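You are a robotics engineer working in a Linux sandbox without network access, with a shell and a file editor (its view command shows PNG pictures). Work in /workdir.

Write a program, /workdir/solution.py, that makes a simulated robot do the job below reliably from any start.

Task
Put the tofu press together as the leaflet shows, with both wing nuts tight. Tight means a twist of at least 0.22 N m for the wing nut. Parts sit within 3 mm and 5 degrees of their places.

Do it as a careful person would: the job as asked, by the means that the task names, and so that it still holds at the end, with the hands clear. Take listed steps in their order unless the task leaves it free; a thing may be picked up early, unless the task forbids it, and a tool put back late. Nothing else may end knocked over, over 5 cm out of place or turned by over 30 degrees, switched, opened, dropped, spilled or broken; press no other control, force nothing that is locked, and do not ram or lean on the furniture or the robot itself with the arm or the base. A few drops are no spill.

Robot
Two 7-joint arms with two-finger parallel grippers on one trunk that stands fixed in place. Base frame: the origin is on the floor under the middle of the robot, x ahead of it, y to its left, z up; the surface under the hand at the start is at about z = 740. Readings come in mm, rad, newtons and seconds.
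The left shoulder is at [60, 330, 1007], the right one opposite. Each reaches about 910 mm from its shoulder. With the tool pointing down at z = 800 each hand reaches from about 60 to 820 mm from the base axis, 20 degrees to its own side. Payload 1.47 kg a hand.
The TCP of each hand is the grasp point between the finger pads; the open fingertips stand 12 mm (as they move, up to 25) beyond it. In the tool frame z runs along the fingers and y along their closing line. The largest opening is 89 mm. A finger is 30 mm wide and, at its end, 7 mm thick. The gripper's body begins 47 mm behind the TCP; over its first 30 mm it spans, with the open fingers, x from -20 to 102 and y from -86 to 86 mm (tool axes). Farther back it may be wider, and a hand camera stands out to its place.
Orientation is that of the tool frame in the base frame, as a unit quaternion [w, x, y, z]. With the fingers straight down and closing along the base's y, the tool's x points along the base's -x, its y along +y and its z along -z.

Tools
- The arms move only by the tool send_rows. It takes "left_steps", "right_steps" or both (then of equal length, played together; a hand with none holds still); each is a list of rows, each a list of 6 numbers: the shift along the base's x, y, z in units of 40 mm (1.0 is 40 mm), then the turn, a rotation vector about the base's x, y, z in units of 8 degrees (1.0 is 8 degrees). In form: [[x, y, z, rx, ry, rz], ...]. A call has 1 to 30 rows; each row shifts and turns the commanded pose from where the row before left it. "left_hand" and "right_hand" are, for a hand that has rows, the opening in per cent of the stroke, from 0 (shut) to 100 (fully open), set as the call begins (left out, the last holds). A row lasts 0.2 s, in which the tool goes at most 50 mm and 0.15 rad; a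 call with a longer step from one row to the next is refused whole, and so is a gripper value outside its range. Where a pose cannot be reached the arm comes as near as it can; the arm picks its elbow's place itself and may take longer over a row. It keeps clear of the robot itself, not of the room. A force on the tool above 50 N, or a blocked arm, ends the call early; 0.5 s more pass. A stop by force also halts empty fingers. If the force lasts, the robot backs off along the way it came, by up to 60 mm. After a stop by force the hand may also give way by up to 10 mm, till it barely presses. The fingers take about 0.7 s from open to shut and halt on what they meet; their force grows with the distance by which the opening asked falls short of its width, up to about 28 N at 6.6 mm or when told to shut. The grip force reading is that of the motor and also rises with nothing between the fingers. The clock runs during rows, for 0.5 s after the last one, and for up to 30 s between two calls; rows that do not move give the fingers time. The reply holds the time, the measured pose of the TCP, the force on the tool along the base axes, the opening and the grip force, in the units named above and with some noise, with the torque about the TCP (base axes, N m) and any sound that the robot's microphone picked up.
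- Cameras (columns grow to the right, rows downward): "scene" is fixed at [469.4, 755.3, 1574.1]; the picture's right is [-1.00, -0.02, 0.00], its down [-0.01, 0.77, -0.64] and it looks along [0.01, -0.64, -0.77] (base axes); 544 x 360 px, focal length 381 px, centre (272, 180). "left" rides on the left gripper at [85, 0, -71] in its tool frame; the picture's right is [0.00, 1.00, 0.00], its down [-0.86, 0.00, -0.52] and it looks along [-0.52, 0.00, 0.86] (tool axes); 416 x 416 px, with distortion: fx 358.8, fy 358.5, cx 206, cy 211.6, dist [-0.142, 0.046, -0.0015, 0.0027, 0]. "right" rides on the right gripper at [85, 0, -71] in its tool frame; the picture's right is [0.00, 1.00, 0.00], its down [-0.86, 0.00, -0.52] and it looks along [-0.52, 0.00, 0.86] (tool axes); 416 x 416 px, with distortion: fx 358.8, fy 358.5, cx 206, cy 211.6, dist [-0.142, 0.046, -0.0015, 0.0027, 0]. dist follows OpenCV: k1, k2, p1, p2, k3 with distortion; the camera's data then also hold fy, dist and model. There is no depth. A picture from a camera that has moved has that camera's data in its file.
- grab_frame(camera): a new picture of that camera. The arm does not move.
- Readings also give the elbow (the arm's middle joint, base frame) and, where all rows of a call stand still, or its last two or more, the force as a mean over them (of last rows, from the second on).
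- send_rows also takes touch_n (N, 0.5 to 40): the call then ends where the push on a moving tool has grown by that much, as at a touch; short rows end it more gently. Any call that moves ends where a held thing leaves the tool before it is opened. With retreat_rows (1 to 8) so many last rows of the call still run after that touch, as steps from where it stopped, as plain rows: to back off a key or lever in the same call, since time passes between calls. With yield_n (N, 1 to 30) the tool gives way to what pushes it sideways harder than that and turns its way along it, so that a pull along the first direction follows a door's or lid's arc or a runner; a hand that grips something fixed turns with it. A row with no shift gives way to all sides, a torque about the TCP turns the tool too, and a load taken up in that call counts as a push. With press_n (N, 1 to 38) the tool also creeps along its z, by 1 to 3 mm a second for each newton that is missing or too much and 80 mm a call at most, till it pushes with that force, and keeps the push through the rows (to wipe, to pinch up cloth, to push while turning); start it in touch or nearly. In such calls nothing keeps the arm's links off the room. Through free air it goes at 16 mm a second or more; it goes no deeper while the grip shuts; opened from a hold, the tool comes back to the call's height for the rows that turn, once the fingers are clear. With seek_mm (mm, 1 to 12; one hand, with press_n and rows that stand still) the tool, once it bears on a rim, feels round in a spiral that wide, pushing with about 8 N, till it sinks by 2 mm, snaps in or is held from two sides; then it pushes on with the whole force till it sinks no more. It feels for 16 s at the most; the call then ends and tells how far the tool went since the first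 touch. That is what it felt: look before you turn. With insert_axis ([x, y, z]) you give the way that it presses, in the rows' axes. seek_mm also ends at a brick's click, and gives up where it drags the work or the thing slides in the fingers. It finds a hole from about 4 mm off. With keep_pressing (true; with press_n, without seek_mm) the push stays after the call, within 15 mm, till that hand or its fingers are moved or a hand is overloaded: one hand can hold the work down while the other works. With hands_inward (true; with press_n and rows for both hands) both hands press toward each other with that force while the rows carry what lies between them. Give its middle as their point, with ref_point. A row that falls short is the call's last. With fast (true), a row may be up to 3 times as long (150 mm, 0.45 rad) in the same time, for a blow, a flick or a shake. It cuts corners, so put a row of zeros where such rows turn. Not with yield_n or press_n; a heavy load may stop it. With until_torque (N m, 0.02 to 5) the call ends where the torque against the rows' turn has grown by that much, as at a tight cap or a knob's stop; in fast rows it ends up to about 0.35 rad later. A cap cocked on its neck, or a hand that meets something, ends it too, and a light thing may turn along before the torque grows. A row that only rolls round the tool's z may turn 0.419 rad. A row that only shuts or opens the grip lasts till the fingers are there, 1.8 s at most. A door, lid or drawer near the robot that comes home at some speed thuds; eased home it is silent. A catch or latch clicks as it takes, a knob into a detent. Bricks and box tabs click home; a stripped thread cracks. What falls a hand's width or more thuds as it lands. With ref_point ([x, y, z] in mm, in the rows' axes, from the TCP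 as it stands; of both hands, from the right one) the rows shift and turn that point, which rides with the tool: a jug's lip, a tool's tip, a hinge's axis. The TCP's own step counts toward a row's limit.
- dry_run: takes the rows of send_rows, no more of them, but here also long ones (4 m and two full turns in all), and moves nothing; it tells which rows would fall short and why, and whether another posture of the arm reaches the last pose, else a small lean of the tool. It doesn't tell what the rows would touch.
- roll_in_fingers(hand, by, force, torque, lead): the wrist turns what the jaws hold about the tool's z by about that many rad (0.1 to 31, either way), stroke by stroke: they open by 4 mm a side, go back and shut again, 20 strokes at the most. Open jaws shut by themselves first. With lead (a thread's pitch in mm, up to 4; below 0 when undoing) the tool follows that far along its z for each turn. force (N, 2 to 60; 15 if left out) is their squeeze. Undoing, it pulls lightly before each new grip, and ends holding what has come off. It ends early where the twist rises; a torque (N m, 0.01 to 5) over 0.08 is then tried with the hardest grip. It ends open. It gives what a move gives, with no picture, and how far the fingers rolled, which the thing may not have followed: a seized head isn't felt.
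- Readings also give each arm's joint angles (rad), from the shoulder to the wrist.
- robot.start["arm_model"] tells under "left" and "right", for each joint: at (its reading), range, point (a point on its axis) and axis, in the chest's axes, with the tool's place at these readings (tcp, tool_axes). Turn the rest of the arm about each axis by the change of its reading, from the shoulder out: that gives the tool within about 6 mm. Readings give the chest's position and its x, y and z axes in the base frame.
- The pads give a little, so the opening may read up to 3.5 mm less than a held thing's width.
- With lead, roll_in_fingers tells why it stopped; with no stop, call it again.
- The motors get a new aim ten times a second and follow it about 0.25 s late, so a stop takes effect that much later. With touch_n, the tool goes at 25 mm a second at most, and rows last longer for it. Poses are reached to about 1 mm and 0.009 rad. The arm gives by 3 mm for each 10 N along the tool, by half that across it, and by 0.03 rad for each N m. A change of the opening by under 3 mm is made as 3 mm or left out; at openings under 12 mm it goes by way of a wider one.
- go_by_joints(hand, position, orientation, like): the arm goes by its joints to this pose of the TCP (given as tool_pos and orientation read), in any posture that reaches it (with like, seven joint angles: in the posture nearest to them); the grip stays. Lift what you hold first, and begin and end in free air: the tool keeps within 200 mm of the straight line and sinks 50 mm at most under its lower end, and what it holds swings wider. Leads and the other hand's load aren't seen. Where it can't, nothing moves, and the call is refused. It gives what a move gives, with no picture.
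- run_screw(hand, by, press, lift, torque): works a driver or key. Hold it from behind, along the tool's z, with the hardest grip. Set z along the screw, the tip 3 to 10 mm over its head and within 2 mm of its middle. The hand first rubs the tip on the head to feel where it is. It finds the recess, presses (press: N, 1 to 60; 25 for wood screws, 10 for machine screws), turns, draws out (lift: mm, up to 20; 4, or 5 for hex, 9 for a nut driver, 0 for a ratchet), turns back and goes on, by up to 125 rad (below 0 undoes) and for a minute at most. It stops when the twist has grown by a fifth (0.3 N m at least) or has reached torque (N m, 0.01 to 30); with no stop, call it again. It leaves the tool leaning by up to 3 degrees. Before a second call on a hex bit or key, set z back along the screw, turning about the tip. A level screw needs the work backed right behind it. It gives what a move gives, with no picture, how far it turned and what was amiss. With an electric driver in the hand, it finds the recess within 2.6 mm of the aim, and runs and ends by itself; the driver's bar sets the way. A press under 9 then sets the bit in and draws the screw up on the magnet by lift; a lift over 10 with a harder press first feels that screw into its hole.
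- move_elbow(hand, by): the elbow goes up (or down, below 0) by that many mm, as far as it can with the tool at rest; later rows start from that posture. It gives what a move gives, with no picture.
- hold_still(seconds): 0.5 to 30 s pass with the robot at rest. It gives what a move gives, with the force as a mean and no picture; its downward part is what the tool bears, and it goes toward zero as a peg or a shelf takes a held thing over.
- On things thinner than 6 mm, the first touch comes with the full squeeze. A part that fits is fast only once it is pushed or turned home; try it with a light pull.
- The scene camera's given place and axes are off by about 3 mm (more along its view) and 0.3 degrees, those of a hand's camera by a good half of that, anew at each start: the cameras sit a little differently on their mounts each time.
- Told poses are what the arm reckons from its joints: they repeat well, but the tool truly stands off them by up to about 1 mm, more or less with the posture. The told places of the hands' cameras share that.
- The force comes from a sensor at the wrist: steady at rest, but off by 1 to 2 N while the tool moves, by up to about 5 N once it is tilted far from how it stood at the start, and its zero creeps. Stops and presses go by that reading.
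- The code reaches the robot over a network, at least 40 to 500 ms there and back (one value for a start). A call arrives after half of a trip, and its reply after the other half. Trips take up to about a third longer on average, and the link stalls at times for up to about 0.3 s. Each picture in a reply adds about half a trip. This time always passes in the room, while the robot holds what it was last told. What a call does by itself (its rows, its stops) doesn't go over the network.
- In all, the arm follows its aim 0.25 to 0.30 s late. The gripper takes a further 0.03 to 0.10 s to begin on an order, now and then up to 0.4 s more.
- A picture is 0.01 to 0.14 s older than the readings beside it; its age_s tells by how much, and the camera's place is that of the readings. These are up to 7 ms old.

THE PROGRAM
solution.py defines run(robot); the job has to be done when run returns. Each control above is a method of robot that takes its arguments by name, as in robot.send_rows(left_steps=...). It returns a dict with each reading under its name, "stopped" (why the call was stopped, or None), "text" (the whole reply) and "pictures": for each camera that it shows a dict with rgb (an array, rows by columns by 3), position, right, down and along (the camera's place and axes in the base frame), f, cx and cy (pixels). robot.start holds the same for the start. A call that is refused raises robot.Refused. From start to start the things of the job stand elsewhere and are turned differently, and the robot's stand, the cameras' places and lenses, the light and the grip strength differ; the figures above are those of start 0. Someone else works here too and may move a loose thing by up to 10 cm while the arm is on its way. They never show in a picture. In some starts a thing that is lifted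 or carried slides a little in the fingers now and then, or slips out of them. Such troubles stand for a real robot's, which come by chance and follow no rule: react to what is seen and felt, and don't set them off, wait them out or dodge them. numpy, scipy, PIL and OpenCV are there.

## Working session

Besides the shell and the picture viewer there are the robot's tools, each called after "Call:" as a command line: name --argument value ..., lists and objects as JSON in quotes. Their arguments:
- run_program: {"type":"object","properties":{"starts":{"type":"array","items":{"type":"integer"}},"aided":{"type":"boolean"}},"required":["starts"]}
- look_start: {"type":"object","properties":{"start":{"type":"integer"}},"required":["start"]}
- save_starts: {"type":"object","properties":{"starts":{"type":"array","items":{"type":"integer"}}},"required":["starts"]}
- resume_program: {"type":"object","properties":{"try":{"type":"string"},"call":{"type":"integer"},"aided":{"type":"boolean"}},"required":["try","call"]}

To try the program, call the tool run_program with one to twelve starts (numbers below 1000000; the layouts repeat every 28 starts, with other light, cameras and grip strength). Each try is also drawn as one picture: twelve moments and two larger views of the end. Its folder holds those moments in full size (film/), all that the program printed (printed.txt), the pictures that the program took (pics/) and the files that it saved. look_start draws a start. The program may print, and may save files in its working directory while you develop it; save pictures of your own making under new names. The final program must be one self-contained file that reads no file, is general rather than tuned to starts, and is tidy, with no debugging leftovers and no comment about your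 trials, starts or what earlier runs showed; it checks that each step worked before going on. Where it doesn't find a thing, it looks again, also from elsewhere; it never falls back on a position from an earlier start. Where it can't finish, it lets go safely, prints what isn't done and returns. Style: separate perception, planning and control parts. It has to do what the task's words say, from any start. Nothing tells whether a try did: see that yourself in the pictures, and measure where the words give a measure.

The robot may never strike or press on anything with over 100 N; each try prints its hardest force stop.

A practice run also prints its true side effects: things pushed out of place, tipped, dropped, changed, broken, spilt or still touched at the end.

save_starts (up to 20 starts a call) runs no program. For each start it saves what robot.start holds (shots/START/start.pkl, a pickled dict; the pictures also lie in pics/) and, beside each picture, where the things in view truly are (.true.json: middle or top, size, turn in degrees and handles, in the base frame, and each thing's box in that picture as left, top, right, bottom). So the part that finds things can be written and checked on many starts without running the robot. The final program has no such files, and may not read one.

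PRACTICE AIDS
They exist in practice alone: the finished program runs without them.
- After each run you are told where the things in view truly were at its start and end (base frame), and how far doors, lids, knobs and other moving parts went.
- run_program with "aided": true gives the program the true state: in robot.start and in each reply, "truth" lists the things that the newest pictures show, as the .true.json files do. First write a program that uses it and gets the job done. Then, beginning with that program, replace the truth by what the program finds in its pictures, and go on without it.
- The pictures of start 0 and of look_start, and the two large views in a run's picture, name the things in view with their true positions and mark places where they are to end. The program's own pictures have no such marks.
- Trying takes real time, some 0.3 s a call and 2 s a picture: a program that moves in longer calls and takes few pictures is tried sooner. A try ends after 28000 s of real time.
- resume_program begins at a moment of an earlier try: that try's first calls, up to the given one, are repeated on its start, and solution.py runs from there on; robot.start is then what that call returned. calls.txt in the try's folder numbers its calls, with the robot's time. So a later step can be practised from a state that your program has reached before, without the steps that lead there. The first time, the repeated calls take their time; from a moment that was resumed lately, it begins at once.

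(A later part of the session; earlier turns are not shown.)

Call:
run_program --starts '[1]'

```text
start 1: the program ran to its end; ended at 63 s after 36 calls; force stops 0; side effects: none; picture: runs/007_start1/film.png
truly, at the start (base frame, mm): drain plate middle [405.0, 445.0, 765.0], turned -90.0 degrees; long wall middle [495.0, 445.0, 788.0], turned -90.0 degrees; long wall middle [575.0, 445.0, 788.0], turned -90.0 degrees; short wall middle [425.0, -95.0, 780.0], turned -90.0 degrees; short wall middle [500.0, -95.0, 780.0], turned -90.0 degrees; short wall middle [575.0, -95.0, 780.0], turned -90.0 degrees; pressing lid middle [333.0, -249.0, 791.0], turned -150.0 degrees; pressing lid middle [578.0, -242.0, 791.0], turned 50.0 degrees; press bar middle [575.0, 150.0, 763.0], turned -90.0 degrees; nylon washer middle [313.0, 419.0, 758.0], turned -109.0 degrees; nylon washer middle [344.0, 331.0, 758.0], turned 9.0 degrees; wing nut middle [439.0, -184.0, 762.0], turned 166.0 degrees; wing nut middle [355.0, -150.0, 765.0], turned -90.0 degrees; press base middle [450.0, 150.0, 823.0], turned -90.0 degrees; tofu press board middle [450.0, 150.0, 753.0], turned -90.0 degrees
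truly, at the end (base frame, mm): drain plate middle [405.0, 445.0, 765.0], turned -90.0 degrees; long wall middle [495.0, 445.0, 788.0], turned -90.0 degrees; long wall middle [575.0, 445.0, 788.0], turned -90.0 degrees; short wall middle [425.0, -95.0, 780.0], turned -90.0 degrees; short wall middle [500.0, -95.0, 780.0], turned -90.0 degrees; short wall middle [575.0, -95.0, 780.0], turned -90.0 degrees; pressing lid middle [333.0, -249.0, 791.0], turned -150.0 degrees; pressing lid middle [578.0, -242.0, 791.0], turned 50.0 degrees; press bar middle [575.0, 150.0, 763.0], turned -90.0 degrees; nylon washer middle [313.0, 419.0, 758.0], turned -109.0 degrees; nylon washer middle [344.0, 331.0, 758.0], turned 9.0 degrees; wing nut middle [449.0, 26.0, 902.0], turned -158.0 degrees; press base middle [448.0, 151.0, 823.0], turned -90.0 degrees; tofu press board middle [450.0, 150.0, 753.0], turned -90.0 degrees; tofu press leaflet middle [822.0, -118.0, 873.0], turned -90.0 degrees
.1, 0.2] T [-0.01, -0.01, 0.02] w 88.8 0.2 []
corr [ 0.  -0.6  0.1] [0.13 0.36 0.18] None F [-0.1, 0.4, 0.5] T [-0.03, -0.02, 0.03] w 88.8 0.0 []
corr [ 0.1 -0.1  0.1] [ 0.13 -0.31  0.14] None F [0.0, -0.1, 0.7] T [0.05, -0.01, 0.01] w 88.8 0.0 []
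corr [ 0.2 -0.1  0. ] [-0.19  0.12 -0.27] None F [0.0, -0.1, 0.4] T [0.04, 0.0, 0.02] w 88.8 0.0 []
at nut [-0.2 -0.1  0.5] [-0.08 -0.08  0.16] None F [-0.2, 0.2, -0.1] T [-0.02, -0.03, 0.0] w 34.6 0.0 []
gripped [-0.1 -0.1  0.1] [-0.08 -0.08 -0.4 ] None F [-0.1, -0.3, 0.5] T [0.04, -0.01, 0.01] w 15.8 28.0 []
hover [-0.5  0.1  0.2] [0.03 0.11 0.2 ] None F [-0.1, 0.2, -0.2] T [-0.04, -0.02, 0.0] w 15.8 27.6 []
near [  0.    0.5 -19.3] [-0.06 -0.22 -0.13] None F [-0.1, 0.4, 0.0] T [-0.06, -0.01, 0.01] w 15.8 28.2 []
touch [ -0.2   0.  -23.6] [-0.06 -0.22 -0.13] stopped in row 8 (right hand): the force on the tool changed by as much as was asked; the commanded pose now lies on the row's line, as far along as the tool got F [0.5, 0.4, 0.7] T [-0.09, 0.05, -0.01] w 15.5 27.9 []
['time: 52.8', 'left_tool_pos: [351.5, 480.3, 1060.2]', 'left_orientation: [0.001, 0.707, -0.707, 0.001]']
turn [  0.1  -0.2 -23.9] [  0.02  -0.38 -60.  ] None F [-1.5, -0.7, 3.6] T [-0.03, 0.02, 0.04] w 15.2 28.1 []
turn [  0.2  -1.6 -24.9] [  -0.84    0.08 -119.98] None F [0.1, -3.0, -1.4] T [-0.07, 0.05, 0.01] w 15.2 27.8 []
turn [ -0.4   1.1 -25.1] [  -0.11    0.19 -147.71] None F [-2.0, -0.6, 0.8] T [0.0, -0.08, 0.02] w 15.2 27.7 []
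pull [ -0.9   0.6 -25.1] [  -0.45    0.12 -147.71] None F [-1.7, 2.0, -0.9] T [0.02, -0.04, 0.01] w 15.2 28.1 []
time: 60.9
left_tool_pos: [351.4, 480.3, 1060.2]
left_orientation: [0.001, 0.707, -0.707, 0.001]
left_ft_force: [-0.2, 0.1, 0.1]
left_ft_torque: [-0.01, -0.04, 0.0]
left_gripper_width: 88.8
left_finger_force: 0.0
left_joint angles: [-0.094, -0.543, -0.291, 2.25, -0.147, 1.417, -1.894]
left_elbow: [-49.0, 335.0, 1284.0]
right_tool_pos: [449.1, 25.6, 915.9]
right_orientation: [-0.003, -0.02, 1.0, 0.0]
right_ft_force: [-1.7, 2.0, -0.9]
right_ft_torque: [0.02, -0.04, 0.01]
right_gripper_width: 15.2
right_finger_force: 28.1
right_joint angles: [1.752, 1.555, -1.955, 1.777, 1.471, 1.948, 3.056]
right_elbow: [55.0, -33.1, 1030.7]
right joints allow a turn about the tool's z of: [0.0, -6.109]
chest position: [0.2, -0.0, 1006.9]
chest axes: [[1.0, 0.0, 0.0], [0.0, 1.0, -0.0001], [0.0, 0.0001, 1.0]]
open [ -0.6   0.3 -23.7] [  -0.3     0.08 -148.05] None F [-0.2, 0.4, 0.3] T [-0.06, -0.03, 0.0] w 56.4 0.0 []
```

```bash
cd /workdir && ls && wc -l src/*.py
```

```text
ba.py
camlib.py
col.py
dims.py
ex2.py
ex_lib.py
gmm.py
kin.py
lab.py
mont.py
pics
plan1.py
plan2.py
runs
shots
solution.py
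src
start0
t_search.py
tmp
tools_m.py
   89 src/a_geom.py
  117 src/b_shapes.py
  144 src/c_models.py
  332 src/d_vision.py
   80 src/k_kin.py
  762 total
```

```bash
cd /workdir && cat src/a_geom.py src/b_shapes.py src/c_models.py
```

```text
import itertools

import cv2
import numpy as np
from scipy import ndimage, optimize
from scipy.spatial.transform import Rotation

# ======================================================================================
# Geometry.  Poses are 4x4 matrices; lengths are mm; angles are degrees unless named rad.
# ======================================================================================
X, Y, Z = np.eye(3)
DOWN = np.diag([-1.0, 1.0, -1.0])


def unit(v):
    v = np.asarray(v, float)
    return v / np.maximum(np.linalg.norm(v, axis=-1, keepdims=True), 1e-12)


def expm(rotvec):
    return Rotation.from_rotvec(rotvec).as_matrix()


def logm(R):
    return Rotation.from_matrix(R).as_rotvec()


def turn(axis, degrees):
    return expm(unit(axis) * np.radians(degrees))


def swing(a, b):
    """The shortest rotation that takes direction a to direction b."""
    a, b = unit(a), unit(b)
    axis = np.cross(a, b)
    if np.linalg.norm(axis) < 1e-9:
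        axis = np.cross(a, X if abs(a[0]) < 0.9 else Y)
    return expm(unit(axis) * np.arccos(np.clip(a @ b, -1, 1)))


def angle(a, b):
    return np.degrees(np.arccos(np.clip(unit(a) @ unit(b), -1, 1)))


def pose(p=(0, 0, 0), R=None):
    T = np.eye(4)
    T[:3, 3] = p
    if R is not None:
        T[:3, :3] = R
    return T


def inv(T):
    return pose(-T[:3, :3].T @ T[:3, 3], T[:3, :3].T)


def apply(T, points):
    return np.asarray(points, float) @ T[:3, :3].T + T[:3, 3]


def shifted(T, by):
    return pose(T[:3, 3] + by, T[:3, :3])


def nudged(T, step):
    """T moved by step[:3] and turned about its own origin by the rotation vector step[3:]."""
    return pose(T[:3, 3] + step[:3], expm(step[3:]) @ T[:3, :3])


def offset(A, B):
    """The step that takes pose A to pose B."""
    return np.r_[B[:3, 3] - A[:3, 3], logm(B[:3, :3] @ A[:3, :3].T)]


def gap(A, B):
    """Distance and angle between two poses."""
    step = offset(A, B)
    return np.linalg.norm(step[:3]), np.degrees(np.linalg.norm(step[3:]))


def heading(T):
    return np.degrees(np.arctan2(T[1, 0], T[0, 0]))


def orthonormal(M):
    u, _, vt = np.linalg.svd(M)
    return u @ vt


# ======================================================================================
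# Models of the kit and of the hand.  A part's x is its long side, its z is up as assembled.
# ======================================================================================
class Shape:
    """A rigid body: boxes that fill it, and points along its edges with the faces that meet there."""

    def __init__(self, colour=None, spacing=3.0):
        self.colour, self.spacing = colour, spacing
        self.frames, self.halves = np.zeros((0, 4, 4)), np.zeros((0, 3))
        self.edge, self.tangent, self.face_a, self.face_b = np.zeros((4, 0, 3))
        self.smooth, self.inner = np.zeros((2, 0), bool)

    def box(self, low, high, frame=np.eye(4)):
        low, high = np.array(low, float), np.array(high, float)
        self.frames = np.append(self.frames, [frame @ pose((low + high) / 2)], 0)
        self.halves = np.append(self.halves, [np.abs(high - low) / 2], 0)
        return self

    def rod(self, radius, low, high, at=(0, 0), n=6):
        a, b = radius * np.cos(np.pi / 2 / n), radius * np.sin(np.pi / 2 / n)
        for i in range(n):
            self.box([-a, -b, low], [a, b, high], pose([*at, 0], turn(Z, 180 * i / n)))
        return self

    def line(self, a, b, face_a, face_b, smooth=False, inner=False):
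        n = max(1, round(np.linalg.norm(b - a) / self.spacing))
        self.edge = np.vstack([self.edge, a + np.outer((np.arange(n) + 0.5) / n, b - a)])
        self.tangent = np.vstack([self.tangent, [unit(b - a)] * n])
        self.face_a = np.vstack([self.face_a, [face_a] * n])
        self.face_b = np.vstack([self.face_b, [face_b] * n])
        self.smooth = np.append(self.smooth, [smooth] * n)
        self.inner = np.append(self.inner, [inner] * n)

    def prism(self, outline, low, high, frame=np.eye(4), taper=1.0, foot=True):
        """The edges of an anticlockwise outline drawn out along the frame's z."""
        outline = np.array(outline, float)
        middle, R = outline.mean(0), frame[:3, :3]
        lower = apply(frame, np.c_[outline, np.full(len(outline), low)])
        upper = apply(frame, np.c_[middle + taper * (outline - middle), np.full(len(outline), high)])
        sides = unit(np.cross(np.roll(lower, -1, 0) - lower, upper - lower))
        for i, side in enumerate(sides):
            j = (i + 1) % len(outline)
            self.line(upper[i], upper[j], R[:, 2], side)
            if foot:
                self.line(lower[i], lower[j], -R[:, 2], side)
            if np.cross(side, sides[j]) @ R[:, 2] > 0:
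                self.line(lower[j], upper[j], side, sides[j], smooth=side @ sides[j] > 0.6)
        return self

    def opening(self, outline, height, facing=1):
        """The rim of a hole or groove in a face that looks up (or down)."""
        rim = np.c_[outline, np.full(len(outline), height)]
        for a, b in zip(rim, np.roll(rim, -1, 0)):
            self.line(a, b, facing * Z, unit(np.cross(Z, b - a)), inner=True)
        return self

    def bore(self, radius, at, low, high):
        rim = circle(radius, at, 12)
        return self.opening(rim, high).opening(rim, low, -1)

    def corners(self):
        signs = np.array(list(itertools.product((-1, 1), repeat=3)))
        return np.array([apply(F, signs * h) for F, h in zip(self.frames, self.halves)])

    def skin(self, spacing):
        """Points all over the boxes."""
        points = []
        for F, h in zip(self.frames, self.halves):
            grid = np.stack(np.meshgrid(*[np.linspace(-e, e, int(2 * e / spacing) + 2) for e in h]), -1).reshape(-1, 3)
            points.append(apply(F, grid[(np.abs(grid) > h - 1e-6).any(1)]))
        points = np.vstack(points)
        return points[Solids([(self, np.eye(4))]).distance(points) > -0.5]


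class Solids:
    """The boxes of several placed shapes, for distances and lines of sight."""

    def __init__(self, placed):
        placed = list(placed)
        frames = np.concatenate([T @ s.frames for s, T in placed] + [np.zeros((0, 4, 4))])
        self.halves = np.concatenate([s.halves for s, _ in placed] + [np.zeros((0, 3))])
        self.R, self.p = frames[:, :3, :3], frames[:, :3, 3]

    def distance(self, points, reach=60.0):
        """Signed distance of each point from the nearest box, counted up to reach."""
        flat = points.reshape(-1, 3)
        best = np.full(len(flat), reach)
        spans = (np.abs(self.R) @ self.halves[..., None])[..., 0] + reach
        near = ((self.p + spans > flat.min(0)) & (self.p - spans < flat.max(0))).all(1)
        for R, p, h in zip(self.R[near], self.p[near], self.halves[near]):
            out = np.abs(R.T @ flat.T - (p @ R)[:, None]) - h[:, None]
            best = np.minimum(best, np.sqrt((np.maximum(out, 0) ** 2).sum(0)) + np.minimum(out.max(0), 0))
        return best.reshape(points.shape[:-1])

    def hides(self, points, eye, grow=0.0, lead=0.4):
        """Which points lie behind some box as seen from the eye."""
        if not len(self.p) or not len(points):
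            return np.zeros(len(points), bool)
        rays = points - eye
        length = np.linalg.norm(rays, axis=1)
        origin = np.einsum("bij,bi->bj", self.R, eye - self.p)[..., None]
        way = self.R.transpose(0, 2, 1) @ (rays / length[:, None]).T
        scale = 1 / np.where(np.abs(way) < 1e-9, 1e-9, way)
        middle, spread = -origin * scale, (self.halves[..., None] + grow) * np.abs(scale)
        enter, leave = (middle - spread).max(1), (middle + spread).min(1)
        return ((enter < leave) & (enter < length - lead) & (leave > 0)).any(0)


def circle(radius, at=(0, 0), n=20):
    a = np.arange(n) * 2 * np.pi / n
    return at + radius / np.cos(np.pi / n) ** 0.7 * np.c_[np.cos(a), np.sin(a)]


def rectangle(a, b, at=(0, 0)):
    return at + np.array([[-a, -b], [a, -b], [a, b], [-a, b]], float)


TABLE_Z = 740.0                 # a first guess; the level is measured from the press base
MAT_THICKNESS, BASE_THICKNESS = 14.0, 22.0
ROD_X, ROD_TOP = 125.0, 117.0   # from the middle of the base's top face
THREAD_PITCH = 1.25
STROKE = 89.0
HALF_TURN = [np.eye(3), turn(Z, 180)]
ON_EDGE = pose(R=turn(X, 90))


class Kind:
    """A sort of part: its shape, the turns that leave it alike, and the ways it may lie."""

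    def __init__(self, name, shape, ups, step, symmetry=HALF_TURN, is_round=False):
        self.name, self.shape, self.ups, self.step = name, shape, unit(ups), step
        self.symmetry, self.is_round = symmetry, is_round
        self.corners = shape.corners().reshape(-1, 3)
        self.radius = np.linalg.norm(self.corners, axis=1).max()
        self.skin = shape.skin(min(9.0, self.radius / 3.5))

    def attitudes(self):
        """Rotations that cover all the ways in which such a part may lie."""
        count = int(np.clip(self.radius * 0.7, 18, 90)) // 2 * 2
        found = []
        for up in self.ups:
            alike = any(np.allclose(S @ up, up) for S in self.symmetry[1:])
            yaws = np.arange(count // 2 if alike else count) * 360 / count
            found += [turn(Z, a) @ swing(up, Z) for a in (yaws[:1] if alike and self.is_round else yaws)]
        return np.array(found)

    def nearest(self, T, like):
        """The pose that looks the same as T and is turned most like the other."""
        R = max((T[:3, :3] @ S for S in self.symmetry), key=lambda R: np.trace(R.T @ like[:3, :3]))
        if self.is_round:
            axis = R[:, 2] * np.sign(R[:, 2] @ like[:3, 2] + 1e-9)
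            R = swing(like[:3, 2], axis) @ like[:3, :3]
        return pose(T[:3, 3], R)


def leaning(*tilts, count=4):
    """Directions that lean from z by these angles, all round half of the compass."""
    return [turn(Z, 180 * i / count) @ turn(Y, t) @ Z for t in tilts for i in range(count)]


def slab(shape, a, b, low, high):
    return shape.box([-a, -b, low], [a, b, high]).prism(rectangle(a, b), low, high)


def wall_shape(length, height, notches, frame):
    a, h, floor = length / 2, height / 2, height / 2 - 27.3
    shape = Shape("light").box([-a, -h, -5], [a, floor, 5], frame)
    outline, end = [(-a, -h), (a, -h), (a, h)], a
    for x in notches:
        side = [(6.9, h), (5.55, h - 2.6), (5.55, floor)]
        outline += [(x + u, v) for u, v in side] + [(x - u, v) for u, v in side[::-1]]
        shape.box([x + 6, floor, -5], [end, h, 5], frame)
        end = x - 6
    return shape.box([-a, floor, -5], [end, h, 5], frame).prism(outline + [(-a, h)], -5, 5, frame)


def base_shape():
    shape = Shape("dark", 5).box([-150, -70, -BASE_THICKNESS], [150, 70, 0]).prism(rectangle(149.9, 69.9), -19, 0)
    for k in (-1, 1):
        shape.opening(rectangle(100.7, 5.6, (0, 35 * k)), 0)
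        shape.box([k * ROD_X - 3.6, -3.6, 0], [k * ROD_X + 3.6, 3.6, ROD_TOP])
        shape.box([k * ROD_X - 7, -7, 0], [k * ROD_X + 7, 7, 6])
    return shape


def plate_shape():
    shape = slab(Shape("white", 4), 83, 29, -4, 4)
    return shape.bore(3.5, (39, 0), -4, 4).bore(3.5, (-39, 0), -4, 4)


def lid_shape():
    shape = slab(Shape("light", 2.5), 33, 29, -37, -25).box([-17.5, -10, -25], [17.5, 10, 37])
    return shape.prism(rectangle(17.4, 9.7), -25, 37, foot=False)


def bar_shape():
    shape = slab(Shape("dark", 4), 144.9, 14.9, -9, 9)
    return shape.bore(4.75, (ROD_X, 0), -9, 9).bore(4.75, (-ROD_X, 0), -9, 9)


def washer_shape():
    return Shape("white", 2).rod(12.4, -4, 4).prism(circle(12.4, n=32), -4, 4).bore(4.5, (0, 0), -4, 4)


def nut_shape():
    shape = Shape("brass", 1.5).rod(7.5, -11, -0.2, n=4).prism(circle(7.6), -11, -0.2).bore(4.6, (0, 0), -11, -0.2)
    wing = [(7, -8.8), (19, -3), (21, 7), (20.3, 9.6), (18, 11), (13.5, 11), (11.5, 9.8), (7, 1)]
    for R in HALF_TURN:
        frame = pose(R=R) @ ON_EDGE
        shape.prism(wing, -1.75, 1.75, frame)
        shape.box([6, -4, -1.75], [19, 1, 1.75], frame).box([12, 0, -1.75], [20, 10.3, 1.75], frame)
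    return shape


EITHER_FACE = HALF_TURN + [turn(X, 180), turn(Y, 180)]
BASE = Kind("press base", base_shape(), [Z], 12)
PLATE = Kind("drain plate", plate_shape(), [Z], 7, EITHER_FACE)
LONG_WALL = Kind("long wall", wall_shape(200, 68, (78, 0, -78), ON_EDGE), [Z, Y], 6)
SHORT_WALL = Kind("short wall", wall_shape(114, 52, (35, -35), inv(ON_EDGE)), [Z, Y], 5)
LID = Kind("pressing lid", lid_shape(), [Z, *leaning(19), turn(X, 73) @ Z, turn(Y, 76) @ Z], 7)
BAR = Kind("press bar", bar_shape(), [Z, Y, turn(X, 25) @ Z, turn(X, 60) @ Z], 7, EITHER_FACE)
WASHER = Kind("nylon washer", washer_shape(), [Z, *leaning(30, 55, 90, count=1)], 3, EITHER_FACE, is_round=True)
NUT = Kind("wing nut", nut_shape(), [Z, -Z, *leaning(30, 150), *leaning(60, 90, 120, count=6)], 3)
MAT = Shape("mat", 12).box([-420, -160, -MAT_THICKNESS], [420, 160, 0]).prism(rectangle(420, 160), -1, 0, foot=False)
TABLE = Shape().box([-1500, -1500, -60], [1500, 1500, 0])


def rack_shape(kind):
    """The blocks or rails that hold a part of this kind at first, in the part's frame."""
    x, y, low, high = {PLATE: (60, 39, -11, -4), LONG_WALL: (70, 14, -34, -23), SHORT_WALL: (49, 14, -26, -15)}[kind]
    shape = Shape()
    for k in (-1, 1):
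        for near, far in [(-y, y)] if kind is PLATE else [(5.5, y), (-y, -5.5)]:
            shape.box([k * x - 7, near, low], [k * x + 7, far, high])
    return shape


def fingertip(width):
    """How far the fingertips stand beyond the TCP at this opening."""
    return np.sqrt(55 ** 2 - (width / 2 - 9) ** 2) - 30


def finger_shape(width):
    shape, w, tip = Shape(), width / 2, fingertip(width)
    for k in (-1, 1):
        shape.box([-15.5, k * w, tip - 40], [15.5, k * (w + 7), tip])
        shape.box([-9, k * (w + 7), tip - 45], [9, k * (w + 14), tip - 9])
        shape.box([-14, k * (0.8 * w + 3), tip - 72], [14, k * (w + 18), tip - 40])
        shape.box([-8, k * (w + 18), tip - 80], [8, k * (w + 34), tip - 47])
        shape.box([-8, k * (w + 34), tip - 88], [8, k * (0.8 * w + 53), tip - 59])
    return shape


def hand_shape(width):
    shape = finger_shape(width)
    shape.box([-22, -52, -75], [29, 52, -45]).box([-33, -52, -125], [36, 52, -75])
    shape.box([-39, -48, -185], [39, 48, -125]).box([-50, -50, -290], [50, 50, -185])
    shape.box([-57, -18, -119], [-33, 18, -81])
    return shape.box([74, -15, -98], [113, 15, -64]).box([36, -6, -126], [74, 6, -92])
```

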